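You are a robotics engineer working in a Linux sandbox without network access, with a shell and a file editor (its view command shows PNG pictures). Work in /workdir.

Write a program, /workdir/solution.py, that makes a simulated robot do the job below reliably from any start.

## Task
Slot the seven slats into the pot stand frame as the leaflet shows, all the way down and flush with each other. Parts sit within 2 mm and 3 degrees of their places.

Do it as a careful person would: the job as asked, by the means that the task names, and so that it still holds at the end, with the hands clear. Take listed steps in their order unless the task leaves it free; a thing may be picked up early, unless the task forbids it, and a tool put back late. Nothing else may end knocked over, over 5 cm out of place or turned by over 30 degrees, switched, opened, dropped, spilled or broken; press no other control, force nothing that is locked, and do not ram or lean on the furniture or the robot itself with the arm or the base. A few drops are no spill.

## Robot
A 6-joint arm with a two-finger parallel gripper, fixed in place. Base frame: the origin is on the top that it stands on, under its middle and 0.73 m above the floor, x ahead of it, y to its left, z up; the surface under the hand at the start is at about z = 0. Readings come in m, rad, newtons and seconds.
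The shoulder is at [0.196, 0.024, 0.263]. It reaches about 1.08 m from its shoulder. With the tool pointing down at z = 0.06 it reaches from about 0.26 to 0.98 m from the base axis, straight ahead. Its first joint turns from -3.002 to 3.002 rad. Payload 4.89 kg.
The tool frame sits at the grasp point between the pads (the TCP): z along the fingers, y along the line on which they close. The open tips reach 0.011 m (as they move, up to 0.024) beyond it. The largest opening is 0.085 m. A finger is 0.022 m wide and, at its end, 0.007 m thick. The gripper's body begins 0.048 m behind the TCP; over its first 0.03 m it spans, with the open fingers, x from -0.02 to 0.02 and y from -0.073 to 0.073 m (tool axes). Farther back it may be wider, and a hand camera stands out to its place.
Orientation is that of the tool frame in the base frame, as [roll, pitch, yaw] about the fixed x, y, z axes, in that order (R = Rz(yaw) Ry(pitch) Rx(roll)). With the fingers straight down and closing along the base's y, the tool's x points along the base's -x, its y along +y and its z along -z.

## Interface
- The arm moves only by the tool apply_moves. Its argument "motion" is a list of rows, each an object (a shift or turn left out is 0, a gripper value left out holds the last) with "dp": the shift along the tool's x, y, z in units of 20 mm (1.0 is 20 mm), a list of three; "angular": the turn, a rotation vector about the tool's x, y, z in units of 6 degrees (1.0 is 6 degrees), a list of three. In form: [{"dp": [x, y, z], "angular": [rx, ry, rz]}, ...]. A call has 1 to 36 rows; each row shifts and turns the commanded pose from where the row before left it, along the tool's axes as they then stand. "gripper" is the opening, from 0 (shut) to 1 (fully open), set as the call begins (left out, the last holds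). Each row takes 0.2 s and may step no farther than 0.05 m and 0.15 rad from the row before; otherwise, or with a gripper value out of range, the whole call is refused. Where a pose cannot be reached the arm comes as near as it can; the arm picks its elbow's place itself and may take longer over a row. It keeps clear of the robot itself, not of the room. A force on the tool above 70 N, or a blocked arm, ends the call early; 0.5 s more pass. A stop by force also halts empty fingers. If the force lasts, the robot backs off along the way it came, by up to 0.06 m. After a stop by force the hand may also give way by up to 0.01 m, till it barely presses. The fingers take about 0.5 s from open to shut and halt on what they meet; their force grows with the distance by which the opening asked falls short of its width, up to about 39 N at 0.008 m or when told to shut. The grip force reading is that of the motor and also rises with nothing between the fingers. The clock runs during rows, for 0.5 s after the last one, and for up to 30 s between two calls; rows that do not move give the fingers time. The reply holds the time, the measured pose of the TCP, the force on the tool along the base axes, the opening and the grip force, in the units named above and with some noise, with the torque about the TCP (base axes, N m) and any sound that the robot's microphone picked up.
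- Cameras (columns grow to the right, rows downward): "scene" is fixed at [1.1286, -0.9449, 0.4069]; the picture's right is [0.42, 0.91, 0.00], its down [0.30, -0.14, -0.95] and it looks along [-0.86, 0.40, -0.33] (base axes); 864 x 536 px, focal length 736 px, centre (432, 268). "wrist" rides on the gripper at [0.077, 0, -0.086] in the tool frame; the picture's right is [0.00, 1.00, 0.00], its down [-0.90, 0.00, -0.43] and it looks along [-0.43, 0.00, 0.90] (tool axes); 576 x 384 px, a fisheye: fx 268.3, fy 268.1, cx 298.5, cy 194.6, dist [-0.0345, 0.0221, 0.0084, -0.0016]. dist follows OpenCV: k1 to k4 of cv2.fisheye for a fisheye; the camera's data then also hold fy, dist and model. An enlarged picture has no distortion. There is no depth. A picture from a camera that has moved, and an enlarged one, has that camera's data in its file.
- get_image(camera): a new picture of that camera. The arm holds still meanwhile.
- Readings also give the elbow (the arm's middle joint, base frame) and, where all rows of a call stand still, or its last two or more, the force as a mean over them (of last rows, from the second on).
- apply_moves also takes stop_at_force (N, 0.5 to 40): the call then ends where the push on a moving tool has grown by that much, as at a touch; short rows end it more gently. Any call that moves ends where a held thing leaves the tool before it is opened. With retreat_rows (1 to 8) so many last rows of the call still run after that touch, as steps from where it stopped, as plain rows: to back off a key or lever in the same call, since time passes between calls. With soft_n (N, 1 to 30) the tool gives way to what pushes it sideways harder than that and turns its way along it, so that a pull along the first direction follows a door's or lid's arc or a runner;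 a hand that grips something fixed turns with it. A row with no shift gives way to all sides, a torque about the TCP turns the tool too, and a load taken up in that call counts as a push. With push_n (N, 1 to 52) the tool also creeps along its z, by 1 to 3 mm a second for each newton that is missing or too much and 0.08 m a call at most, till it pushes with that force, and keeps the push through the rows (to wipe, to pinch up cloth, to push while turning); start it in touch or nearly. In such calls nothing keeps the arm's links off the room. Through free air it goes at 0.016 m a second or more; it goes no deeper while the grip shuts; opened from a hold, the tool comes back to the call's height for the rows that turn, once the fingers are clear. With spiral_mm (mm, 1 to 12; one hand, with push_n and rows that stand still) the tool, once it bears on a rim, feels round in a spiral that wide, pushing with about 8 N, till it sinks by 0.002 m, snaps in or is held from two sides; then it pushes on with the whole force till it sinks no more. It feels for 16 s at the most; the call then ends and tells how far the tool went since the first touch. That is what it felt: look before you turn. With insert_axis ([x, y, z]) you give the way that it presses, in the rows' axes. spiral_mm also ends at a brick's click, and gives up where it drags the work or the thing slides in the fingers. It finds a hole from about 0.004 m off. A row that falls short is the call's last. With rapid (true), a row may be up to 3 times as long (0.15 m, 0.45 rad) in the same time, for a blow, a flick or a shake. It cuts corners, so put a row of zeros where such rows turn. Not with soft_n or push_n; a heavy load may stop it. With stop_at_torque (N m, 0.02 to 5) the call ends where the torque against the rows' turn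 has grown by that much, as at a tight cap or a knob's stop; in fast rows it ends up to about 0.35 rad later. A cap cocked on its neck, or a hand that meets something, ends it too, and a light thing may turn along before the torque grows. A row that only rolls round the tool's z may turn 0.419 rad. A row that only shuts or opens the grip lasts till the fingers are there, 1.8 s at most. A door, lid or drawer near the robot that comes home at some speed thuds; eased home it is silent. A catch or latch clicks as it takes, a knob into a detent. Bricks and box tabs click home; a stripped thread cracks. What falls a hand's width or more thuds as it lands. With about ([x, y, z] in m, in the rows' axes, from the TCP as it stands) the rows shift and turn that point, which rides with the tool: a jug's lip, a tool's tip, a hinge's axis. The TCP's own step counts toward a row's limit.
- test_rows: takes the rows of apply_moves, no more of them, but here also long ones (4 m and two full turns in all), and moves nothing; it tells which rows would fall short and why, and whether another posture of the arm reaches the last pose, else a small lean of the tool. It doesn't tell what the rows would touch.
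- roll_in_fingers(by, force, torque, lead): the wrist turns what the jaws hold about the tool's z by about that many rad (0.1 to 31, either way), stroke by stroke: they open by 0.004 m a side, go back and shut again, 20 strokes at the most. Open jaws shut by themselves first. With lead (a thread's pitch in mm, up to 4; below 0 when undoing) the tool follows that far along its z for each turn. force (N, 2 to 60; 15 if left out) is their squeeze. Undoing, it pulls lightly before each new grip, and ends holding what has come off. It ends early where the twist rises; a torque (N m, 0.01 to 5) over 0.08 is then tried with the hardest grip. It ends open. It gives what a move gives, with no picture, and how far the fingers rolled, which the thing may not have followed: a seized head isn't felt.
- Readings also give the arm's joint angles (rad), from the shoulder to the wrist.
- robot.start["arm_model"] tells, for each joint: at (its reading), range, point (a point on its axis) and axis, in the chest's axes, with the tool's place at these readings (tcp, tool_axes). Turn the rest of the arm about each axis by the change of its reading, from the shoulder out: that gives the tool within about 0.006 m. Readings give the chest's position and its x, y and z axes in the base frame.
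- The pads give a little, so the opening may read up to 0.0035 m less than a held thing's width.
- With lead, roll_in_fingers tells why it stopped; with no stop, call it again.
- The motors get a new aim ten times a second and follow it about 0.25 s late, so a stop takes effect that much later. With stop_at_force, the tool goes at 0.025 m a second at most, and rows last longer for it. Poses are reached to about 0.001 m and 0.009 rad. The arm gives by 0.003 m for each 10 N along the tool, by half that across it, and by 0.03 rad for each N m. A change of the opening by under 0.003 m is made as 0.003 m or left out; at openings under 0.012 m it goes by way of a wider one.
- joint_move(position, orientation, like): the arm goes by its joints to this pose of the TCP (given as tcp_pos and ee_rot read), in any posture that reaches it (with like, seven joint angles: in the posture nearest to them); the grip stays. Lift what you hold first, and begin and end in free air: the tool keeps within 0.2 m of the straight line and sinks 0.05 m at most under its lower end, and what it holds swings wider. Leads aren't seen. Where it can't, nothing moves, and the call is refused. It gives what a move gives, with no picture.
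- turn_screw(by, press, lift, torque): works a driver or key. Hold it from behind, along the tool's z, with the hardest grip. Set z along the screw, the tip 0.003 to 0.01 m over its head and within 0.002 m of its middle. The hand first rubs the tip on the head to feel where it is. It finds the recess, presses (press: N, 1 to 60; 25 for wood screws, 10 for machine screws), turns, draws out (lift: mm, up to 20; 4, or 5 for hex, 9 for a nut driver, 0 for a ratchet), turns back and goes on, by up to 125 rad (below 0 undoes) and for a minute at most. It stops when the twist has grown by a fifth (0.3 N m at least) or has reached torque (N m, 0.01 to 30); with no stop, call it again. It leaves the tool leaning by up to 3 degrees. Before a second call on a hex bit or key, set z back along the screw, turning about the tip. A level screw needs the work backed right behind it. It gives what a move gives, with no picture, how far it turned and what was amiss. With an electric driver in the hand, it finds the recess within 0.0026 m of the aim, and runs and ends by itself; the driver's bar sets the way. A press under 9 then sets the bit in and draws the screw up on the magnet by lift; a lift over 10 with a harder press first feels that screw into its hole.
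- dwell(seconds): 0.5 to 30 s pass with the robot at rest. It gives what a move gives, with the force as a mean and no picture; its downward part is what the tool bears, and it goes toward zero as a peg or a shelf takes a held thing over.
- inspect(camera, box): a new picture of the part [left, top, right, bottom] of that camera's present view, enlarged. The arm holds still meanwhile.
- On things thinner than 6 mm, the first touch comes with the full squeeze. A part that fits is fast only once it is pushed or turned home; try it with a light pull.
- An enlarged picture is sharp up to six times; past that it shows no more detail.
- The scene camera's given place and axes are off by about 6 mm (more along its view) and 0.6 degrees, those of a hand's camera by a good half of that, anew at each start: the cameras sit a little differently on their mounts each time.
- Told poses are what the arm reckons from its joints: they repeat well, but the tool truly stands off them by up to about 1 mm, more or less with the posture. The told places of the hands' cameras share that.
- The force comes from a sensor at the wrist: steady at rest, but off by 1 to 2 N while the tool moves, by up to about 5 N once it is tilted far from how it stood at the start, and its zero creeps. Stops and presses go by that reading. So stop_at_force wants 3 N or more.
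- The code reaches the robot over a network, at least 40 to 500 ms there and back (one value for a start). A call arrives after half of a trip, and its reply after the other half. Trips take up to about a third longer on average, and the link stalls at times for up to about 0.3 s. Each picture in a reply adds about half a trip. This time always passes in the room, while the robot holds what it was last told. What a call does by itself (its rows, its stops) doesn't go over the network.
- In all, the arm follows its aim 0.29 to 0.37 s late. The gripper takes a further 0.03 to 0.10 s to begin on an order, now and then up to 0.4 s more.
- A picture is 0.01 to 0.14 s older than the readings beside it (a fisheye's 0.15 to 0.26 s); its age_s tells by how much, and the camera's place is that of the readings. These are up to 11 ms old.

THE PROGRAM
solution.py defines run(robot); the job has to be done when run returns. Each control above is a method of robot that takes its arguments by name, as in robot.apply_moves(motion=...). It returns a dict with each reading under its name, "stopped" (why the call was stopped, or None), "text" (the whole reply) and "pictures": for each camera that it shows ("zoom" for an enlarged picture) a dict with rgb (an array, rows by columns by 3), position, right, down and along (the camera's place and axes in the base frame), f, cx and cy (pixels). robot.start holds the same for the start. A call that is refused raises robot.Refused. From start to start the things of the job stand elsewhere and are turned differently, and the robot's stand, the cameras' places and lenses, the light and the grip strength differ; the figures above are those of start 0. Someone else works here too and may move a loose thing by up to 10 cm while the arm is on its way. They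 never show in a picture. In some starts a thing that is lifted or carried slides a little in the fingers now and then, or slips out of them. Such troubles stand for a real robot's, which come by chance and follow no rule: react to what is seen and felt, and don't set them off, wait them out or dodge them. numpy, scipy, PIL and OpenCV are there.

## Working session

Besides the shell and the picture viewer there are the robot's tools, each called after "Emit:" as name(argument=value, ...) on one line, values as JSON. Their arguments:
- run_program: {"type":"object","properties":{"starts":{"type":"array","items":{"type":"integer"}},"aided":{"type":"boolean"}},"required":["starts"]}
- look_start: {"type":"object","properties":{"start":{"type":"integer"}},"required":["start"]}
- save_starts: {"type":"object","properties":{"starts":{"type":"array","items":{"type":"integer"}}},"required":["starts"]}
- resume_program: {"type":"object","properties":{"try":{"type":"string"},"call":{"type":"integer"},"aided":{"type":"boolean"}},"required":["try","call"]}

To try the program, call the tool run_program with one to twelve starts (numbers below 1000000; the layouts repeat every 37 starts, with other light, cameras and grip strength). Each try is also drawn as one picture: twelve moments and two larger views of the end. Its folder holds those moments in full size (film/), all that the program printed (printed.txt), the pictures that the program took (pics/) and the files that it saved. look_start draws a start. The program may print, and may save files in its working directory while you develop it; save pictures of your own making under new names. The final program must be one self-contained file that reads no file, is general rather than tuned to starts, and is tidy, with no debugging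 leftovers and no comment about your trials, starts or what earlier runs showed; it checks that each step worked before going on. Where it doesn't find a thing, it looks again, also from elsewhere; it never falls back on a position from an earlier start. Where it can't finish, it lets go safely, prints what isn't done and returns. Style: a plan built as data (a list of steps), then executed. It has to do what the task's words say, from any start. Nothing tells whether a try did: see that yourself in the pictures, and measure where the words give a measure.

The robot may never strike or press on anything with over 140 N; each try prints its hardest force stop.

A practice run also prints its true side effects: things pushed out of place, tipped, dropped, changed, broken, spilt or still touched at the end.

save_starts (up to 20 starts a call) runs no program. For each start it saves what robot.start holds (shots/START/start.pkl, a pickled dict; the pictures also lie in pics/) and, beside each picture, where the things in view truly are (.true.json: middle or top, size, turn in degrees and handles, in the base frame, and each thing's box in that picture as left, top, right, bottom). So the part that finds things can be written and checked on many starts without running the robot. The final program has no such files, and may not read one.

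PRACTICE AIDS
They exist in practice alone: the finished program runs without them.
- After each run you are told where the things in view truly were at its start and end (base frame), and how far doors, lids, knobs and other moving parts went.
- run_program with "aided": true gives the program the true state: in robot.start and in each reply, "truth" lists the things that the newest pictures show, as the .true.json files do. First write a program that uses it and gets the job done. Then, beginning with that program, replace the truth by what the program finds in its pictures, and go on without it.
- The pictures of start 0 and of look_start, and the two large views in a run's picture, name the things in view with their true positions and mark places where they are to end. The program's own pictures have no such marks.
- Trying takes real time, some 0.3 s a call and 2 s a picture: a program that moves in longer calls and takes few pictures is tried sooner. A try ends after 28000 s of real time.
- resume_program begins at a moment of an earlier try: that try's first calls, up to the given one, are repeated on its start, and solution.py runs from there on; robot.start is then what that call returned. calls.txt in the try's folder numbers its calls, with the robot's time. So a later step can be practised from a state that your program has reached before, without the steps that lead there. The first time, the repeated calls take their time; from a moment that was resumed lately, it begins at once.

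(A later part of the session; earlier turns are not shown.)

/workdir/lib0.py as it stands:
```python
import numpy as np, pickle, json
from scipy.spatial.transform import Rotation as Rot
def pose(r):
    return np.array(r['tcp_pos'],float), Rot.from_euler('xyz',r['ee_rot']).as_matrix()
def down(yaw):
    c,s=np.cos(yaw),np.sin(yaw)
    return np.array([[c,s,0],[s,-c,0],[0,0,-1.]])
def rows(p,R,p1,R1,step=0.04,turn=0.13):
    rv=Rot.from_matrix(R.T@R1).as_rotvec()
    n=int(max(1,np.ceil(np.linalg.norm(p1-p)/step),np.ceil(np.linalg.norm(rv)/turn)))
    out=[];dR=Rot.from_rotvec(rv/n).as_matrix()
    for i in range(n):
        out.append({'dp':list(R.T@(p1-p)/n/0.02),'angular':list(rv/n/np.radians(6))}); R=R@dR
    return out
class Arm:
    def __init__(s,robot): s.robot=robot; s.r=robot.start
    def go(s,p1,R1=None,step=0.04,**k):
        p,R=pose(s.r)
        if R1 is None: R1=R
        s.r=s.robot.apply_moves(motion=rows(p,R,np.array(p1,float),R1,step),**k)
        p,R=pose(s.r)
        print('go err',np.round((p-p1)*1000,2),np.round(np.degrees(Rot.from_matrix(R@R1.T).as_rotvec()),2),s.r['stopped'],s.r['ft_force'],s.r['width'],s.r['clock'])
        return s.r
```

View /workdir/viz/a.png

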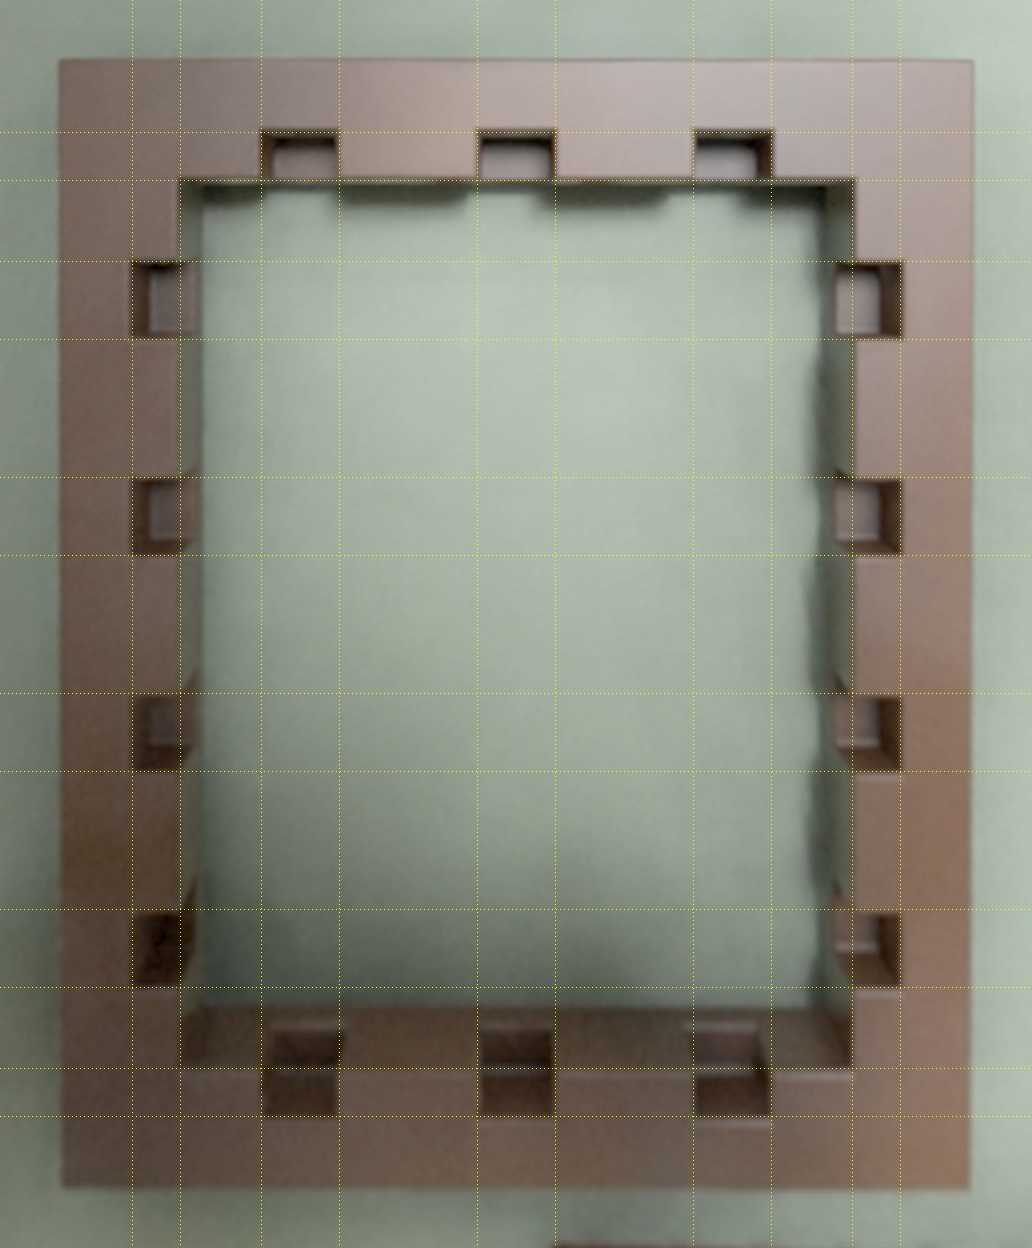

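```bash
cd /workdir; cat lib0.py > solution.py; cat >> solution.py <<'EOF'
Z={'dp':[0,0,0],'angular':[0,0,0]}
def show(r,tag=''):
    print(tag,r['clock'],r['tcp_pos'],r['ee_rot'],r['ft_force'],r['moment'],r['width'],r['finger_force'],r['stopped'])
def run(robot):
    a=Arm(robot)
    f=np.array([0.314,-0.728,0.02]); yaw=np.radians(131)
    R=down(yaw)
    r=a.go([0.5,-0.55,0.15],R); show(r)
    for i in range(2): a.r=robot.apply_moves(motion=[Z,Z]); show(a.r,'zero')
    a.r=robot.dwell(seconds=1); show(a.r,'dwell')
    for d in ([.01,0,0],[.01,0,0],[.01,0,0],[.025,0,0],[.025,0,0],[-.025,0,0],[-.025,0,0],[0,.025,0],[0,.025,0],[0,-.025,0],[0,0,.025],[0,0,.025],[0,0,-.025]):
        p,R0=pose(a.r)
        a.r=robot.apply_moves(motion=[{'dp':d}]); p1,R1=pose(a.r); print(d,np.round(R0.T@(p1-p)*1000,2),np.round(np.degrees(Rot.from_matrix(R0.T@R1).as_rotvec()),2))
    for d in ([0,0,.03],[0,0,.03],[0,0,.03],[0,0,-.03],[0,0,-.03],[0,.05,0],[0,.05,0],[0,-.05,0],[0.05,0,0],[0.05,0,0]):
        p,R0=pose(a.r)
        a.r=robot.apply_moves(motion=[{'angular':d}]); p1,R1=pose(a.r); print('ang',d,np.round(R0.T@(p1-p)*1000,2),np.round(np.degrees(Rot.from_matrix(R0.T@R1).as_rotvec()),2))
    for i in range(4): a.go([0.5,-0.55,0.06],R)
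    for g in (1,0.5,0.35,0.28,0.2,0.14,0):
        a.r=robot.apply_moves(motion=[Z],gripper=g); show(a.r,f'g{g}')
        a.go([0.5,-0.55,0.032],R)
        r=a.go([0.5,-0.55,0.005],R,step=0.002,stop_at_force=4); print(r['text'].split('\n')[0]); show(r,'touch')
        a.r=robot.dwell(seconds=0.5); show(a.r,'dwell')
        a.go([0.5,-0.55,0.04],R)
    robot.inspect(camera='wrist',box=[150,90,450,384])
    a.r=robot.apply_moves(motion=[Z],gripper=0.33)
    a.go([0.5,-0.55,0.10],R)
    s=np.array([0.463,-0.767,0]); Rs=down(np.radians(39))
    a.go(s+[0,0,0.09],Rs)
    robot.get_image(camera='wrist')
    robot.inspect(camera='wrist',box=[170,30,430,290])
    a.go(s+[0,0,0.032],Rs)
    robot.inspect(camera='wrist',box=[170,30,430,290])
    a.r=robot.apply_moves(motion=[Z],gripper=0); show(a.r,'shut'); print(a.r['text'])
    a.go(s+[0,0,0.07],Rs)
    robot.get_image(camera='wrist')
    robot.inspect(camera='wrist',box=[150,30,450,330])
    a.go(f+[0,0,0.05],R)
    a.go(f+[0,0,0.05],R)
    robot.get_image(camera='wrist')
    robot.inspect(camera='wrist',box=[110,0,490,380])
    robot.inspect(camera='wrist',box=[220,30,380,190])
    robot.inspect(camera='scene',box=[200,240,420,410])
    a.go(f+[0,0,0.036],R)
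    a.go(f+[0,0,0.036],R)
    robot.inspect(camera='wrist',box=[220,30,380,190])
    r=a.go(f+[0,0,0.018],R,step=0.001,stop_at_force=5); print(r['text'])
    robot.inspect(camera='wrist',box=[110,0,490,380])
    r=robot.inspect(camera='scene',box=[200,240,420,410])
    print(r['truth'])
EOF
```

```text
(no output)
```

Emit:
run_program(starts=[0], aided=true)

```text
start 0: the program ran to its end; ended at 136 s after 90 calls; force stops 0; side effects: lattice long1 is still touched; picture: runs/005_start0/film.png
truly, at the start (base frame, m): pot stand frame middle [0.314, -0.728, 0.01], turned 131.0 degrees; long pale slat middle [0.449, -0.855, 0.01], turned -141.0 degrees; long red slat middle [0.463, -0.767, 0.01], turned -141.0 degrees; long pale slat middle [0.5, -0.878, 0.01], turned -136.0 degrees; short red slat middle [0.205, -0.599, 0.01], turned 34.0 degrees; short pale slat middle [0.172, -0.481, 0.01], turned 140.0 degrees; short pale slat middle [0.278, -0.401, 0.01], turned -51.0 degrees; short red slat middle [0.394, -0.578, 0.01], turned 87.0 degrees; yellow network plug middle [0.099, -0.458, 0.007], turned -135.0 degrees; blue network plug middle [0.181, -0.362, 0.007], turned -135.0 degrees; pot stand leaflet middle [0.115, -0.842, 0.133], turned 136.0 degrees; black round plug middle [0.075, -0.316, 0.007], turned -135.0 degrees
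truly, at the end (base frame, m): pot stand frame middle [0.315, -0.728, 0.01], turned 131.0 degrees; long pale slat middle [0.449, -0.855, 0.01], turned -141.0 degrees; long red slat middle [0.316, -0.729, 0.028], turned -49.0 degrees; long pale slat middle [0.5, -0.878, 0.01], turned -136.0 degrees; short red slat middle [0.205, -0.599, 0.01], turned 34.0 degrees; short pale slat middle [0.172, -0.481, 0.01], turned 140.0 degrees; short pale slat middle [0.278, -0.401, 0.01], turned -51.0 degrees; short red slat middle [0.394, -0.578, 0.01], turned 87.0 degrees; pot stand leaflet middle [0.115, -0.842, 0.133], turned 136.0 degrees; yellow network plug middle [0.099, -0.458, 0.007], turned -135.0 degrees; blue network plug middle [0.181, -0.362, 0.007], turned -135.0 degrees
.0, 0.1] 0.0119 128.5
go err [ 0.5 -0.4 -0.6] [ 0.14 -0.16  0.21] None [-0.5, 0.0, 0.0] 0.0119 129.8
go err [ 0.2  0.1 10.9] [-0.69 -0.25  0.21] stopped in row 11: the force on the tool changed by as much as was asked; the commanded pose now lies on the row's line, as far along as the tool got [0.0, -0.1, 0.3] 0.0119 133.8
clock: 133.8
tcp_pos: [0.3142, -0.7279, 0.0489]
ee_rot: [-3.137, 0.012, 2.29]
ft_force: [0.0, -0.1, 0.3]
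moment: [0.03, 0.02, 0.03]
width: 0.0119
finger_force: 38.8
joint angles: [-1.41, 0.922, 0.0, 1.276, 2.21, 1.569, -0.559]
elbow: [0.121, -0.333, 0.5199]
joints allow a turn about the tool's z of: [3.491, -2.443]
chest position: [-0.0001, -0.0002, 0.2632]
chest axes: [[1.0, 0.0, 0.0], [0.0, 1.0, 0.0], [0.0, 0.0, 1.0]]
stopped in row 11: the force on the tool changed by as much as was asked; the commanded pose now lies on the row's line, as far along as the tool got
[{'name': 'pot stand frame', 'centre': [0.315, -0.728, 0.01], 'size': [0.188, 0.152, 0.02], 'yaw': 131.0, 'tilt': 0, 'foot_top_z': [0.0, 0.02]}, {'name': 'long pale slat', 'centre': [0.449, -0.855, 0.01], 'size': [0.163, 0.012, 0.02], 'yaw': -141.0, 'tilt': 0, 'foot_top_z': [0.0, 0.02]}, {'name': 'long red slat', 'centre': [0.316, -0.729, 0.028], 'size': [0.163, 0.012, 0.02], 'yaw': -49.0, 'tilt': 2, 'foot_top_z': [0.015, 0.041]}, {'name': 'long pale slat', 'centre': [0.5, -0.878, 0.01], 'size': [0.163, 0.012, 0.02], 'yaw': -136.0, 'tilt': 0, 'foot_top_z': [0.0, 0.02]}, {'name': 'short red slat', 'centre': [0.205, -0.599, 0.01], 'size': [0.127, 0.012, 0.02], 'yaw': 34.0, 'tilt': 0, 'foot_top_z': [0.0, 0.02]}, {'name': 'short pale slat', 'centre': [0.172, -0.481, 0.01], 'size': [0.127, 0.012, 0.02], 'yaw': 140.0, 'tilt': 0, 'foot_top_z': [0.0, 0.02]}, {'name': 'short pale slat', 'centre': [0.278, -0.401, 0.01], 'size': [0.127, 0.012, 0.02], 'yaw': -51.0, 'tilt': 0, 'foot_top_z': [0.0, 0.02]}, {'name': 'short red slat', 'centre': [0.394, -0.578, 0.01], 'size': [0.127, 0.012, 0.02], 'yaw': 87.0, 'tilt': 0, 'foot_top_z': [0.0, 0.02]}, {'name': 'pot stand leaflet', 'centre': [0.115, -0.842, 0.133], 'size': [0.42, 0.193, 0.265], 'yaw': 136.0, 'tilt': 0, 'foot_top_z': [0.0, 0.265]}, {'name': 'yellow network plug', 'centre':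 [0.099, -0.458, 0.007], 'size': [0.016, 0.014, 0.051], 'yaw': -135.0, 'tilt': 90, 'foot_top_z': [0.0, 0.014]}, {'name': 'blue network plug', 'centre': [0.181, -0.362, 0.007], 'size': [0.016, 0.014, 0.051], 'yaw': -135.0, 'tilt': 90, 'foot_top_z': [0.0, 0.014]}]
```

```bash
cd /workdir; cat runs/005_start0/printed.txt | cut -c1-200 | sed 's/: the force on the tool changed.*got//' | head -120; ls runs/005_start0/pics/*.png
```

```text
go err [-0.2  0.3  0.2] [0.11 0.22 0.09] None [-0.1, -0.1, 0.1] 0.0853 2.3
 2.3 [0.4998, -0.5497, 0.1502] [-3.14, -0.004, 2.288] [-0.1, -0.1, 0.1] [0.02, -0.01, -0.01] 0.0853 0.0 None
zero 3.9 [0.4998, -0.5498, 0.1502] [3.142, -0.002, 2.29] [0.1, 0.0, 0.0] [0.01, 0.02, 0.0] 0.0853 0.1 None
zero 5.5 [0.4997, -0.5498, 0.1502] [3.142, -0.002, 2.29] [0.0, -0.2, -0.1] [0.04, 0.02, -0.02] 0.0853 0.0 None
dwell 7.5 [0.4997, -0.5498, 0.1502] [3.142, -0.002, 2.29] [-0.1, -0.2, 0.0] [0.03, -0.01, 0.0] 0.0853 0.0 None
[0.01, 0, 0] [0. 0. 0.] [0. 0. 0.]
[0.01, 0, 0] [-0.07  0.08 -0.  ] [0. 0. 0.]
[0.01, 0, 0] [0. 0. 0.] [0. 0. 0.]
[0.025, 0, 0] [ 0.88 -0.55  0.  ] [0. 0. 0.]
[0.025, 0, 0] [0.01 0.14 0.1 ] [0. 0. 0.]
[-0.025, 0, 0] [0. 0. 0.] [0. 0. 0.]
[-0.025, 0, 0] [-0.89  0.41 -0.  ] [0. 0. 0.]
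[0, 0.025, 0] [ 0.06  0.85 -0.  ] [0. 0. 0.]
[0, 0.025, 0] [-0.   0.   0.1] [0. 0. 0.]
[0, -0.025, 0] [0. 0. 0.] [0. 0. 0.]
[0, 0, 0.025] [0. 0. 0.] [0. 0. 0.]
[0, 0, 0.025] [ 0.42 -0.03  0.8 ] [0. 0. 0.]
[0, 0, -0.025] [-0.21 -0.06 -0.7 ] [0. 0. 0.]
ang [0, 0, 0.03] [-0.   0.   0.1] [0.01 0.   0.52]
ang [0, 0, 0.03] [0. 0. 0.] [0. 0. 0.]
ang [0, 0, 0.03] [0. 0. 0.] [0. 0. 0.]
ang [0, 0, -0.03] [0. 0. 0.] [0. 0. 0.]
ang [0, 0, -0.03] [0. 0. 0.] [0. 0. 0.]
ang [0, 0.05, 0] [0. 0. 0.] [0. 0. 0.]
ang [0, 0.05, 0] [0.08 0.07 0.1 ] [-0.24  0.69  0.  ]
ang [0, -0.05, 0] [-0.07 -0.06 -0.2 ] [ 0.24 -0.69 -0.  ]
ang [0.05, 0, 0] [0.08 0.07 0.2 ] [0. 0. 0.]
ang [0.05, 0, 0] [ 0.05 -0.22  0.  ] [ 0.63  0.29 -0.  ]
go err [ 0.4 -0.2 -0.2] [0.07 0.09 0.21] None [0.2, -0.5, -0.1] 0.0853 40.7
go err [ 0.4 -0.1  0.2] [-0.02  0.02  0.21] None [0.1, -0.5, 0.0] 0.0853 42.1
go err [-0.9  0.2  0.4] [-0.17 -0.42 -0.31] None [-0.2, -0.5, 0.6] 0.0853 43.4
go err [ 0.2 -0.3 -0.8] [0.03 0.14 0.21] None [0.2, -0.5, 0.3] 0.0853 44.8
g1 46.2 [0.5002, -0.5503, 0.0592] [-3.14, -0.002, 2.29] [0.1, -0.4, 0.0] [0.06, 0.03, 0.02] 0.0853 0.0 None
go err [-0.2  0.8  0.6] [ 0.03  0.14 -0.31] None [0.1, -0.5, 0.2] 0.0853 47.5
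go err [ 0.9 -0.1  5.9] [0.03 0.14 0.21] stopped in row 14 [-0.3, -0
clock: 51.3
touch 51.3 [0.5009, -0.5501, 0.0109] [-3.14, -0.002, 2.29] [-0.3, -0.9, 0.6] [0.08, -0.02, 0.01] 0.0853 0.6 stopped in row 14: the force on the tool changed by as much as was asked; the commanded pose
dwell 52.8 [0.5009, -0.55, 0.011] [-3.14, -0.002, 2.29] [0.0, -0.7, 0.3] [0.09, 0.02, 0.02] 0.0853 0.3 None
go err [-0.6 -0.4  0. ] [-0.24 -0.33 -0.31] None [0.2, 0.0, -0.5] 0.0853 54.1
g0.5 55.9 [0.4993, -0.5505, 0.04] [3.139, 0.005, 2.281] [0.2, -0.2, -0.4] [0.0, 0.02, 0.01] 0.0423 0.0 None
go err [ 0.9 -0.3  0.2] [0.03 0.14 0.21] None [-0.2, -0.1, 0.1] 0.0423 57.2
go err [ 0.1  0.4 17.2] [0.03 0.14 0.21] stopped in row 7 [0.2, 0.0,
clock: 59.6
touch 59.6 [0.5001, -0.5496, 0.0222] [-3.14, -0.002, 2.29] [0.2, 0.0, 0.6] [0.01, 0.04, 0.02] 0.0423 0.1 stopped in row 7: the force on the tool changed by as much as was asked; the commanded pose now
dwell 61.2 [0.5001, -0.5496, 0.0222] [-3.14, -0.002, 2.29] [0.3, -0.1, 0.5] [0.01, 0.04, 0.02] 0.0423 0.1 None
go err [ 0.3  0.4 -0.2] [ 0.3  -0.09 -0.19] None [-0.2, 0.0, 0.0] 0.0423 62.5
g0.35 64.0 [0.5002, -0.5497, 0.0396] [3.135, -0.003, 2.281] [-0.4, -0.3, 0.1] [0.02, -0.04, 0.01] 0.0293 0.1 None
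go err [ 0.2 -0.1  0.6] [-0.06  0.07  0.21] None [-0.1, -0.3, 0.0] 0.0293 65.3
go err [-0.2 -0.3 18.6] [-0.06  0.07  0.21] stopped in row 7 [0.0, -
clock: 67.7
touch 67.7 [0.4998, -0.5503, 0.0236] [-3.14, 0.0, 2.29] [0.0, -0.5, 0.7] [0.09, 0.03, 0.02] 0.0293 0.1 stopped in row 7: the force on the tool changed by as much as was asked; the commanded pose now l
dwell 69.2 [0.4997, -0.5503, 0.0236] [-3.14, 0.0, 2.29] [0.0, -0.6, 0.4] [0.09, 0.03, 0.03] 0.0293 0.0 None
go err [-0.3 -0.3 -0.7] [-0.06  0.07  0.21] None [-0.5, -0.1, -0.1] 0.0293 70.5
g0.28 72.1 [0.4998, -0.5501, 0.0402] [3.14, 0.005, 2.285] [-0.2, -0.6, -0.3] [0.09, -0.03, 0.0] 0.0232 0.0 None
go err [-0.1 -0.4  0. ] [-0.01  0.27 -0.14] None [-0.5, -0.3, -0.1] 0.0232 73.4
go err [-0.3 -0.1 19.1] [ 0.07  0.18 -0.14] stopped in row 6 [-0.1, 
clock: 75.7
touch 75.7 [0.4997, -0.5501, 0.0241] [-3.14, -0.003, 2.284] [-0.1, -0.2, 0.7] [0.02, 0.0, 0.03] 0.0232 0.0 stopped in row 6: the force on the tool changed by as much as was asked; the commanded pose n
dwell 77.2 [0.4997, -0.5501, 0.0241] [-3.14, -0.003, 2.284] [-0.4, -0.2, 0.5] [0.03, -0.04, 0.03] 0.0235 0.1 None
go err [ 0.4  0.3 -0.1] [-0.16 -0.26  0.38] None [-0.1, -0.8, -0.3] 0.0232 78.5
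g0.2 80.0 [0.5005, -0.5497, 0.0399] [3.14, 0.005, 2.293] [-0.2, -0.2, -0.6] [0.04, 0.0, 0.02] 0.0171 0.0 None
go err [0.5 0.  0.2] [ 0.07  0.18 -0.08] None [-0.3, 0.0, 0.4] 0.0171 81.4
go err [ 0.   0.  19.3] [ 0.03  0.14 -0.08] stopped in row 6 [-0.1, 
clock: 83.7
touch 83.7 [0.5, -0.55, 0.0243] [-3.14, -0.002, 2.285] [-0.1, -0.3, 0.7] [0.01, -0.03, 0.03] 0.0171 0.1 stopped in row 6: the force on the tool changed by as much as was asked; the commanded pose now 
dwell 85.2 [0.5, -0.55, 0.0243] [-3.14, -0.003, 2.285] [-0.1, 0.0, 0.4] [0.0, -0.01, 0.03] 0.0171 0.0 None
go err [-0.1  0.3 -0.5] [-0.16 -0.26 -0.08] None [-0.1, -0.1, -0.1] 0.0177 86.5
g0.14 88.0 [0.4999, -0.5499, 0.0396] [3.14, 0.005, 2.285] [0.1, -0.3, -0.2] [0.05, 0.03, 0.01] 0.0113 0.0 None
go err [ 0.3 -0.3  0.5] [ 0.07  0.18 -0.14] None [0.1, 0.1, 0.1] 0.0113 89.3
go err [ 0.   0.1 19.3] [ 0.07  0.18 -0.14] stopped in row 6 [-0.3, 
clock: 91.5
touch 91.5 [0.5, -0.5499, 0.0243] [-3.14, -0.003, 2.284] [-0.3, -0.2, 0.9] [0.03, -0.03, 0.02] 0.0113 0.1 stopped in row 6: the force on the tool changed by as much as was asked; the commanded pose no
dwell 93.0 [0.5, -0.5499, 0.0243] [-3.14, -0.003, 2.284] [-0.5, -0.1, 0.7] [0.03, -0.04, 0.02] 0.0116 0.1 None
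go err [-0.2  0.4 -0.5] [-0.16 -0.26  0.44] None [-0.3, -0.6, -0.5] 0.0116 94.3
g0 96.0 [0.4998, -0.5497, 0.0395] [3.14, 0.005, 2.294] [-0.2, -0.2, 0.0] [0.01, -0.01, 0.01] 0.0 27.6 None
go err [-0.5 -0.6  0.7] [ 0.11  0.22 -0.08] None [-0.2, -0.5, -0.1] 0.0 97.3
go err [ 0.5 -0.4 19. ] [ 0.11  0.22 -0.08] stopped in row 7 [-0.3, 
clock: 99.7
touch 99.7 [0.5005, -0.5504, 0.024] [-3.14, -0.004, 2.285] [-0.3, -0.4, 1.0] [0.04, -0.05, 0.03] 0.0 27.4 stopped in row 7: the force on the tool changed by as much as was asked; the commanded pose no
dwell 101.2 [0.5005, -0.5504, 0.024] [-3.14, -0.004, 2.285] [-0.2, 0.1, 0.7] [0.01, -0.05, 0.03] 0.0 27.8 None
go err [-0.1 -0.3  0. ] [-0.16 -0.26 -0.14] None [-0.2, -0.2, -0.4] 0.0 102.6
go err [ 0.1  0.1 -0.1] [ 0.38 -0.09 -0.08] None [-0.4, -0.2, -0.1] 0.0281 106.4
go err [0.2 0.3 0.7] [-0.2   0.21  0.08] None [0.0, 0.0, -0.2] 0.0281 110.4
go err [0.7 0.2 0.4] [-0.16 -0.13  0.19] None [0.0, -0.3, 0.1] 0.0281 113.5
shut 116.2 [0.4636, -0.7668, 0.0315] [3.137, 0.0, 0.684] [0.1, 0.3, -0.4] [-0.03, 0.02, 0.02] 0.0119 38.8 None
clock: 116.2
tcp_pos: [0.4636, -0.7668, 0.0315]
ee_rot: [3.137, 0.0, 0.684]
ft_force: [0.1, 0.3, -0.4]
mean force: [-0.09, -0.02, -0.03]
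moment: [-0.03, 0.02, 0.02]
width: 0.0119
finger_force: 38.8
joint angles: [-1.243, 1.182, 0.0, 0.784, 1.97, 1.569, 1.216]
elbow: [0.194, -0.3699, 0.424]
joints allow a turn about the tool's z of: [1.745, -4.189]
chest position: [-0.0001, -0.0002, 0.2632]
chest axes: [[1.0, 0.0, 0.0], [0.0, 1.0, 0.0], [0.0, 0.0, 1.0]]
go err [ 0.1 -0.7  1. ] [0.4  0.1  0.19] None [-0.1, -0.2, 0.0] 0.0119 117.5
go err [ 0.5  0.7 -0.7] [ 0.05 -0.23 -0.19] None [0.1, -0.5, -0.2] 0.0119 122.8
go err [-0.2 -0.1 -0.3] [-0.31  0.01 -0.31] None [0.1, -0.2, -0.2] 0.0119 124.2
go err [-0.6  0.2  0.4] [0.33 0.32 0.21] None [-0.1, 0.0, 0.1] 0.0119 128.5
go err [ 0.5 -0.4 -0.6] [ 0.14 -0.16  0.21] None [-0.5, 0.0, 0.0] 0.0119 129.8
go err [ 0.2  0.1 10.9] [-0.69 -0.25  0.21] stopped in row 11 [0.0, 
clock: 133.8
tcp_pos: [0.3142, -0.7279, 0.0489]
ee_rot: [-3.137, 0.012, 2.29]
ft_force: [0.0, -0.1, 0.3]
moment: [0.03, 0.02, 0.03]
width: 0.0119
finger_force: 38.8
joint angles: [-1.41, 0.922, 0.0, 1.276, 2.21, 1.569, -0.559]
elbow: [0.121, -0.333, 0.5199]
joints allow a turn about the tool's z of: [3.491, -2.443]
chest position: [-0.0001, -0.0002, 0.2632]
chest axes: [[1.0, 0.0, 0.0], [0.0, 1.0, 0.0], [0.0, 0.0, 1.0]]
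stopped in row 11
[{'name': 'pot stand frame', 'centre': [0.315, -0.728, 0.01], 'size': [0.188, 0.152, 0.02], 'yaw': 131.0, 'tilt': 0, 'foot_top_z': [0.0, 0.02]}, {'name': 'long pale slat', 'centre': [0.449, -0.855, 0.
runs/005_start0/pics/000_scene.png
runs/005_start0/pics/000_wrist.png
runs/005_start0/pics/085_zoom.png
runs/005_start0/pics/090_wrist.png
runs/005_start0/pics/091_zoom.png
runs/005_start0/pics/094_zoom.png
runs/005_start0/pics/097_wrist.png
runs/005_start0/pics/098_zoom.png
runs/005_start0/pics/102_wrist.png
runs/005_start0/pics/103_zoom.png
runs/005_start0/pics/104_zoom.png
runs/005_start0/pics/105_zoom.png
runs/005_start0/pics/109_zoom.png
runs/005_start0/pics/111_zoom.png
runs/005_start0/pics/112_zoom.png
```

```bash
cd /workdir/runs/005_start0/pics; python3 -c "
import cv2,numpy as np
n=['085_zoom','091_zoom','094_zoom','098_zoom','103_zoom','104_zoom']
ims=[cv2.imread(a+'.png') for a in n]
cv2.imwrite('/workdir/viz/a.png',np.vstack([np.hstack(ims[:3]),np.hstack(ims[3:])]))
"; cat 103_zoom.json
```

```text
{"position": [0.2639, -0.6688, 0.1563], "right": [0.7582, 0.652, -0.0038], "down": [0.5888, -0.6822, 0.4336], "along": [0.2801, -0.3311, -0.9011], "f": 254.1, "cx": 284.3, "cy": 298.6, "age_s": 0.226}
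```

View /workdir/viz/a.png

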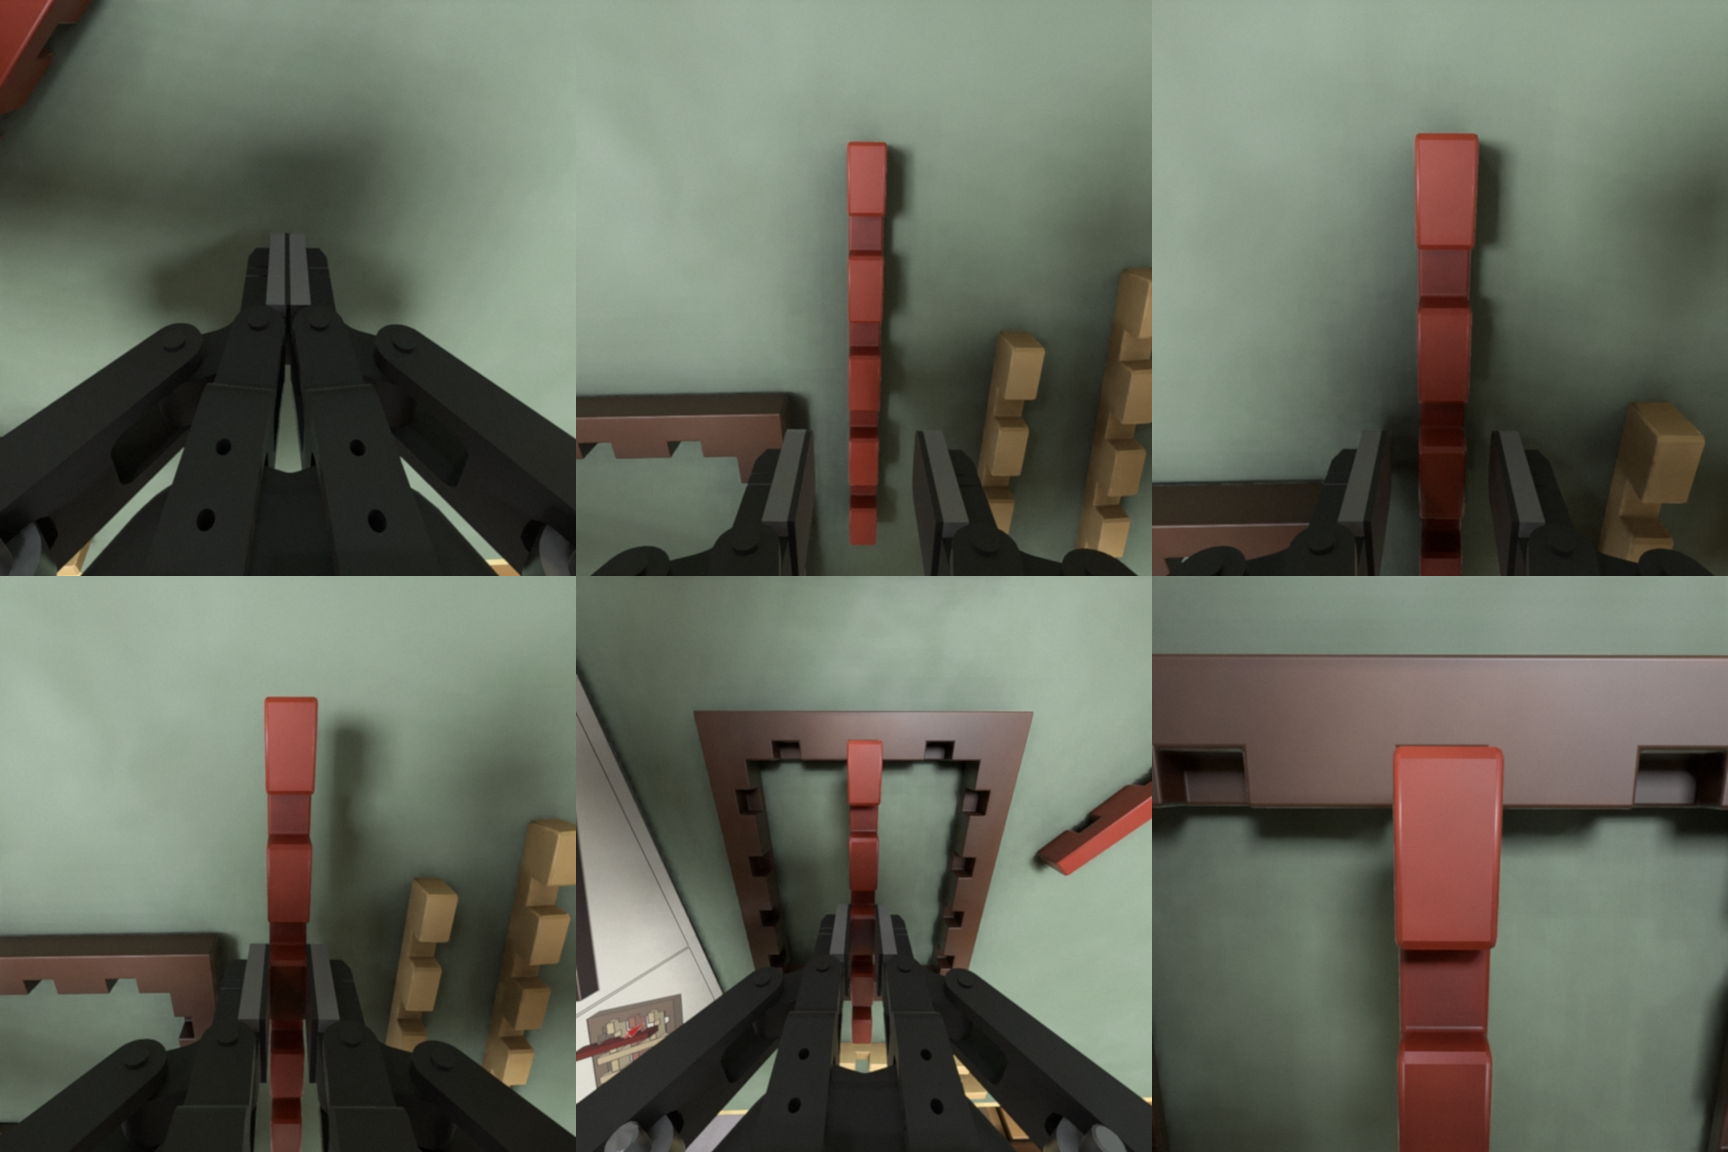

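View /workdir/runs/005_start0/pics/112_zoom.png

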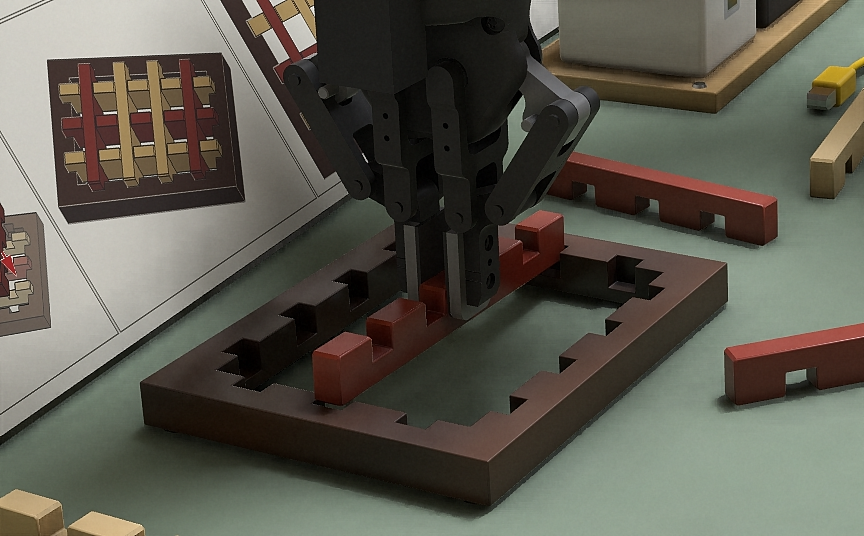

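```bash
cd /workdir; cat lib0.py > solution.py; cat >> solution.py <<'EOF'
Z={'dp':[0,0,0],'angular':[0,0,0]}
def run(robot):
    p,R=pose(robot.start)
    log=[]
    def go(p1,R1,tag,**k):
        nonlocal p,R
        r=robot.apply_moves(motion=rows(p,R,np.array(p1,float),R1),**k)
        p,R=np.array(p1,float),R1
        pm,Rm=pose(r)
        log.append((tag,p.copy(),R.copy(),pm,Rm,r['joint angles']))
    R0=down(np.radians(131)); p0=np.array([0.5,-0.55,0.15])
    go(p0,R0,'init')
    for ax in range(3):
        for i in list(range(16))+list(range(14,7,-1)):
            go(p0+np.eye(3)[ax]*i*0.00025,R0,f'p{ax}')
    for ax in range(3):
        for i in list(range(14))+list(range(12,7,-1)):
            go(p0,Rot.from_rotvec(np.eye(3)[ax]*np.radians(0.12*i)).as_matrix()@R0,f'r{ax}')
    for i in range(12):
        go(p0+np.eye(3)[0]*i*0.00025,R0,f'sf',stop_at_force=10)
    for i in range(12):
        go(p0+np.eye(3)[0]*i*0.00025,R0,f'soft',soft_n=10)
    pickle.dump(log,open('log.pkl','wb'))
EOF
```

```text
(no output)
```

Emit:
run_program(starts=[0], aided=true)

```text
start 0: the program ran to its end; ended at 206 s after 151 calls; force stops 0; side effects: none; picture: runs/006_start0/film.png
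truly, at the start (base frame, m): pot stand frame middle [0.314, -0.728, 0.01], turned 131.0 degrees; long pale slat middle [0.449, -0.855, 0.01], turned -141.0 degrees; long red slat middle [0.463, -0.767, 0.01], turned -141.0 degrees; long pale slat middle [0.5, -0.878, 0.01], turned -136.0 degrees; short red slat middle [0.205, -0.599, 0.01], turned 34.0 degrees; short pale slat middle [0.172, -0.481, 0.01], turned 140.0 degrees; short pale slat middle [0.278, -0.401, 0.01], turned -51.0 degrees; short red slat middle [0.394, -0.578, 0.01], turned 87.0 degrees; yellow network plug middle [0.099, -0.458, 0.007], turned -135.0 degrees; blue network plug middle [0.181, -0.362, 0.007], turned -135.0 degrees; pot stand leaflet middle [0.115, -0.842, 0.133], turned 136.0 degrees; black round plug middle [0.075, -0.316, 0.007], turned -135.0 degrees
truly, at the end (base frame, m): pot stand frame middle [0.314, -0.728, 0.01], turned 131.0 degrees; long pale slat middle [0.449, -0.855, 0.01], turned -141.0 degrees; long red slat middle [0.463, -0.767, 0.01], turned -141.0 degrees; long pale slat middle [0.5, -0.878, 0.01], turned -136.0 degrees; short red slat middle [0.205, -0.599, 0.01], turned 34.0 degrees; short pale slat middle [0.172, -0.481, 0.01], turned 140.0 degrees; short pale slat middle [0.278, -0.401, 0.01], turned -51.0 degrees; short red slat middle [0.394, -0.578, 0.01], turned 87.0 degrees; blue network plug middle [0.181, -0.362, 0.007], turned -135.0 degrees; yellow network plug middle [0.099, -0.458, 0.007], turned -135.0 degrees
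```

```bash
cd /workdir; python3 -c "
import pickle,numpy as np
from scipy.spatial.transform import Rotation as Rot
np.set_printoptions(suppress=True,precision=2)
L=pickle.load(open('runs/006_start0/log.pkl','rb'))
p0,R0=L[0][1],L[0][2]
last=None
for tag,p,R,pm,Rm,q in L:
    c=np.r_[(p-p0)*1000,np.degrees(Rot.from_matrix(R@R0.T).as_rotvec())]
    m=np.r_[(pm-p0)*1000,np.degrees(Rot.from_matrix(Rm@R0.T).as_rotvec())]
    ch=last is None or abs(m-last).max()>0.15
    if ch: print('\n',tag,'%.2f'%abs(c).max(),m,q,end=' | ')
    else: print('%.2f'%abs(c).max(),end=' ')
    last=m
"
```

```text
 init 0.00 [0.   0.3  0.2  0.03 0.14 0.21] [-1.087, 0.656, 0.0, 1.473, 2.126, 1.573, -0.234] | 0.00 0.25 0.50 
 p0 0.75 [ 0.7  -0.1   0.1   0.1   0.06  0.21] [-1.086, 0.658, 0.0, 1.47, 2.126, 1.571, -0.236] | 1.00 1.25 
 p0 1.50 [ 1.8  -0.8   0.2   0.1   0.06  0.21] [-1.086, 0.66, 0.0, 1.466, 2.124, 1.571, -0.234] | 1.75 
 p0 2.00 [ 2.1   0.3  -0.1   0.1   0.06  0.21] [-1.084, 0.658, 0.0, 1.468, 2.126, 1.571, -0.232] | 2.25 
 p0 2.50 [ 3.   -0.1  -0.2   0.1   0.06  0.21] [-1.084, 0.661, 0.0, 1.464, 2.124, 1.571, -0.232] | 2.75 3.00 3.25 
 p0 3.50 [ 3.9  -0.6   0.    0.1   0.06  0.21] [-1.082, 0.663, 0.0, 1.461, 2.122, 1.571, -0.23] | 3.75 3.50 3.25 
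 p0 3.00 [ 3.2  -0.3  -0.1   0.1   0.06  0.21] [-1.084, 0.661, 0.0, 1.466, 2.124, 1.571, -0.232] | 2.75 2.50 2.25 
 p0 2.00 [2.   0.3  0.8  0.1  0.06 0.21] [-1.084, 0.658, 0.0, 1.468, 2.124, 1.571, -0.234] | 
 p1 0.00 [ 0.8  -0.2   0.7   0.1   0.06  0.21] [-1.087, 0.656, 0.0, 1.47, 2.124, 1.571, -0.236] | 
 p1 0.25 [-0.2   0.3   0.7   0.1   0.06  0.21] [-1.087, 0.654, 0.0, 1.473, 2.126, 1.571, -0.236] | 0.50 
 p1 0.75 [0.2  1.2  0.8  0.1  0.06 0.21] [-1.086, 0.654, 0.0, 1.475, 2.126, 1.571, -0.234] | 1.00 1.25 1.50 
 p1 1.75 [0.7  1.8  0.7  0.1  0.06 0.21] [-1.086, 0.653, 0.0, 1.477, 2.128, 1.571, -0.234] | 2.00 2.25 2.50 
 p1 2.75 [0.3  3.3  0.6  0.1  0.06 0.21] [-1.084, 0.651, 0.0, 1.48, 2.129, 1.571, -0.234] | 3.00 3.25 3.50 
 p1 3.75 [0.7  4.2  0.6  0.1  0.06 0.21] [-1.084, 0.649, 0.0, 1.482, 2.131, 1.571, -0.232] | 3.50 
 p1 3.25 [0.4  3.3  0.5  0.1  0.06 0.21] [-1.086, 0.651, 0.0, 1.48, 2.129, 1.571, -0.234] | 3.00 2.75 2.50 
 p1 2.25 [-0.2   2.5   0.6   0.1   0.06  0.21] [-1.086, 0.651, 0.0, 1.478, 2.129, 1.571, -0.234] | 2.00 
 p2 0.00 [-0.1   0.1   0.5   0.1   0.06  0.21] [-1.087, 0.656, 0.0, 1.471, 2.126, 1.571, -0.236] | 0.25 0.50 0.75 
 p2 1.00 [0.   0.   1.6  0.1  0.06 0.21] [-1.087, 0.654, 0.0, 1.471, 2.124, 1.571, -0.236] | 1.25 1.50 
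 p2 1.75 [-0.1  -0.1   2.6   0.1   0.06  0.21] [-1.087, 0.653, 0.0, 1.471, 2.122, 1.571, -0.236] | 2.00 2.25 
 p2 2.50 [-0.1   0.1   3.5   0.1   0.06  0.21] [-1.087, 0.651, 0.0, 1.47, 2.121, 1.571, -0.236] | 2.75 3.00 
 p2 3.25 [0.   0.2  4.7  0.1  0.06 0.21] [-1.087, 0.651, 0.0, 1.47, 2.117, 1.571, -0.236] | 3.50 3.75 3.50 3.25 3.00 
 p2 2.75 [-0.1   0.1   3.1   0.1   0.06  0.21] [-1.087, 0.653, 0.0, 1.47, 2.121, 1.571, -0.236] | 2.50 2.25 
 p2 2.00 [ 0.1  -0.1   2.3   0.1   0.06  0.21] [-1.087, 0.653, 0.0, 1.471, 2.122, 1.571, -0.236] | 
 r0 0.00 [0.   0.1  0.5  0.1  0.06 0.21] [-1.087, 0.656, 0.0, 1.471, 2.126, 1.571, -0.236] | 0.12 0.24 
 r0 0.36 [ 0.    0.1   0.4   0.46 -0.1   0.21] [-1.089, 0.656, 0.0, 1.468, 2.117, 1.564, -0.237] | 0.48 0.60 0.72 0.84 
 r0 0.96 [ 0.1  -0.2   0.6   1.21  0.1   0.2 ] [-1.091, 0.661, 0.0, 1.456, 2.098, 1.562, -0.239] | 1.08 1.20 1.32 1.44 
 r0 1.56 [ 0.   -0.3   0.5   1.68 -0.1   0.19] [-1.093, 0.663, 0.0, 1.452, 2.091, 1.557, -0.241] | 1.44 1.32 
 r0 1.20 [ 0.   -0.1   0.4   1.25  0.13  0.2 ] [-1.091, 0.661, 0.0, 1.456, 2.098, 1.562, -0.239] | 1.08 0.96 
 r1 0.00 [0.   0.   0.4  0.07 0.09 0.21] [-1.087, 0.656, 0.0, 1.471, 2.126, 1.571, -0.236] | 0.12 0.24 0.36 0.48 
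 r1 0.60 [0.   0.1  0.3  0.34 0.57 0.21] [-1.086, 0.66, 0.0, 1.464, 2.114, 1.576, -0.234] | 0.72 
 r1 0.84 [ 0.    0.    0.3  -0.17  0.81  0.21] [-1.082, 0.658, 0.0, 1.468, 2.122, 1.583, -0.23] | 0.96 
 r1 1.08 [0.2  0.1  0.3  0.02 1.2  0.21] [-1.08, 0.661, 0.0, 1.461, 2.11, 1.588, -0.229] | 1.20 1.32 1.44 1.56 1.44 1.32 1.20 1.08 0.96 
 r2 0.00 [0.1  0.1  0.3  0.02 0.06 0.21] [-1.087, 0.656, 0.0, 1.473, 2.126, 1.571, -0.236] | 0.12 0.24 0.36 0.48 
 r2 0.60 [0.2  0.1  0.3  0.06 0.1  0.67] [-1.087, 0.656, 0.0, 1.471, 2.126, 1.571, -0.244] | 0.72 0.84 0.96 
 r2 1.08 [0.2  0.1  0.2  0.06 0.1  1.18] [-1.087, 0.656, 0.0, 1.471, 2.126, 1.571, -0.253] | 1.20 1.32 1.44 
 r2 1.56 [0.2  0.1  0.2  0.07 0.09 1.7 ] [-1.087, 0.656, 0.0, 1.471, 2.126, 1.571, -0.262] | 1.44 
 r2 1.32 [0.2  0.1  0.2  0.11 0.05 1.18] [-1.087, 0.656, 0.0, 1.471, 2.126, 1.571, -0.253] | 1.20 1.08 0.96 
 sf 0.00 [0.2  0.1  0.1  0.02 0.06 0.21] [-1.087, 0.656, 0.0, 1.471, 2.126, 1.571, -0.236] | 0.25 0.50 
 sf 0.75 [ 1.1  -0.3   0.2   0.02  0.06  0.21] [-1.086, 0.658, 0.0, 1.47, 2.126, 1.571, -0.234] | 1.00 1.25 
 sf 1.50 [2.3  0.3  1.1  0.02 0.06 0.21] [-1.084, 0.658, 0.0, 1.466, 2.122, 1.571, -0.232] | 
 sf 1.75 [2.2  0.2  0.9  0.02 0.06 0.21] [-1.084, 0.658, 0.0, 1.468, 2.124, 1.571, -0.234] | 2.00 
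 sf 2.25 [ 3.3  -0.3   0.8   0.02  0.06  0.21] [-1.084, 0.66, 0.0, 1.464, 2.122, 1.571, -0.232] | 2.50 2.75 
 soft 0.00 [ 0.9  -0.5   0.8   0.02  0.06  0.21] [-1.087, 0.656, 0.0, 1.47, 2.124, 1.571, -0.236] | 0.25 0.50 0.75 
 soft 1.00 [ 2.   -0.1   0.6   0.02  0.06  0.21] [-1.086, 0.658, 0.0, 1.468, 2.124, 1.571, -0.234] | 1.25 1.50 
 soft 1.75 [ 2.7  -0.4   0.6   0.02  0.06  0.21] [-1.084, 0.66, 0.0, 1.464, 2.122, 1.571, -0.232] | 2.00 2.25 2.50 
 soft 2.75 [3.7  0.   0.7  0.02 0.06 0.21] [-1.082, 0.661, 0.0, 1.463, 2.122, 1.571, -0.23] | 
```

```bash
cd /workdir; cat > lib0.py <<'EOF'
import numpy as np, pickle, json
from scipy.spatial.transform import Rotation as Rot
def pose(r):
    return np.array(r['tcp_pos'],float), Rot.from_euler('xyz',r['ee_rot']).as_matrix()
def down(yaw):
    c,s=np.cos(yaw),np.sin(yaw)
    return np.array([[c,s,0],[s,-c,0],[0,0,-1.]])
def rows(p,R,p1,R1,step=0.04,turn=0.13):
    rv=Rot.from_matrix(R.T@R1).as_rotvec()
    n=int(max(1,np.ceil(np.linalg.norm(p1-p)/step),np.ceil(np.linalg.norm(rv)/turn)))
    out=[];dR=Rot.from_rotvec(rv/n).as_matrix()
    for i in range(n):
        out.append({'dp':list(R.T@(p1-p)/n/0.02),'angular':list(rv/n/np.radians(6))}); R=R@dR
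    return out
class Arm:
    def __init__(s,robot): s.robot=robot; s.r=robot.start; s.p,s.R=pose(s.r); s.log=[]
    def go(s,p1,R1=None,step=0.04,**k):
        if R1 is None: R1=s.R
        s.r=s.robot.apply_moves(motion=rows(s.p,s.R,np.array(p1,float),R1,step),**k)
        p,R=pose(s.r)
        s.p,s.R=np.array(p1,float),R1
        if s.r['stopped']: s.p[2]=p[2]
        print('go err',np.round((p-p1)*1000,2),np.round(np.degrees(Rot.from_matrix(R@R1.T).as_rotvec()),2),(s.r['stopped'] or '')[:20],s.r['ft_force'],s.r['width'],s.r['clock'])
        return s.r
    def zoom(s,box,tag,cam='wrist'):
        r=s.robot.inspect(camera=cam,box=box); s.log.append((tag,r)); return r
    def pic(s,tag,cam='wrist'):
        r=s.robot.get_image(camera=cam); s.log.append((tag,r)); return r
    def save(s): pickle.dump(s.log,open('log.pkl','wb'))
EOF
cat lib0.py > solution.py; cat >> solution.py <<'EOF'
Z={'dp':[0,0,0],'angular':[0,0,0]}
def run(robot):
    a=Arm(robot)
    T=robot.start['truth']
    fr=[t for t in T if 'frame' in t['name']][0]
    f=np.array(fr['centre'])+[0,0,0.01]
    a.go(a.p*[1,1,0]+[0,0,0.34])
    a.go(f*[1,1,0]+[0,0,0.34],down(np.radians(135)))
    a.pic('high')
    for yaw,h,off in ((135,0.22,0.0),(135,0.12,0.0),(75,0.14,0),(15,0.12,0),(-45,0.2,0),(-45,0.12,0)):
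        R=down(np.radians(yaw))
        a.go(f+[0,0,h]-R[:,0]*off,R); a.go(a.p)
        a.pic('cal'); a.zoom([165,20,435,290],'calz')
    for nm in ('long pale slat','short red slat'):
        t=[t for t in T if t['name']==nm][-1]
        c=np.array(t['centre']); y=np.radians(t['yaw']%180)
        R=down(y); a.go(c+[0,0,0.12],R); a.go(c+[0,0,0.08],R); a.zoom([170,30,430,290],'slat')
        e=c+R[:,0]*(t['size'][0]/2-0.01)
        a.go(e-0.077*R[:,0]+[0,0,0.03],R); a.go(a.p); a.zoom([250,30,346,126],'endtop')
        R2=down(y-np.pi/2 if y>np.pi/2 else y+np.pi/2)
        a.go(e+[0,0,0.08],R); a.go(e+0.05*R2[:,0]+[0,0,0.08],R2); a.go(e+0.05*R2[:,0]+[0,0,0.025],R2); a.go(a.p); a.zoom([230,240,366,340],'endside'); a.pic('side')
        a.go(a.p+[0,0,0.1])
    a.save()
EOF
```

```text
(no output)
```

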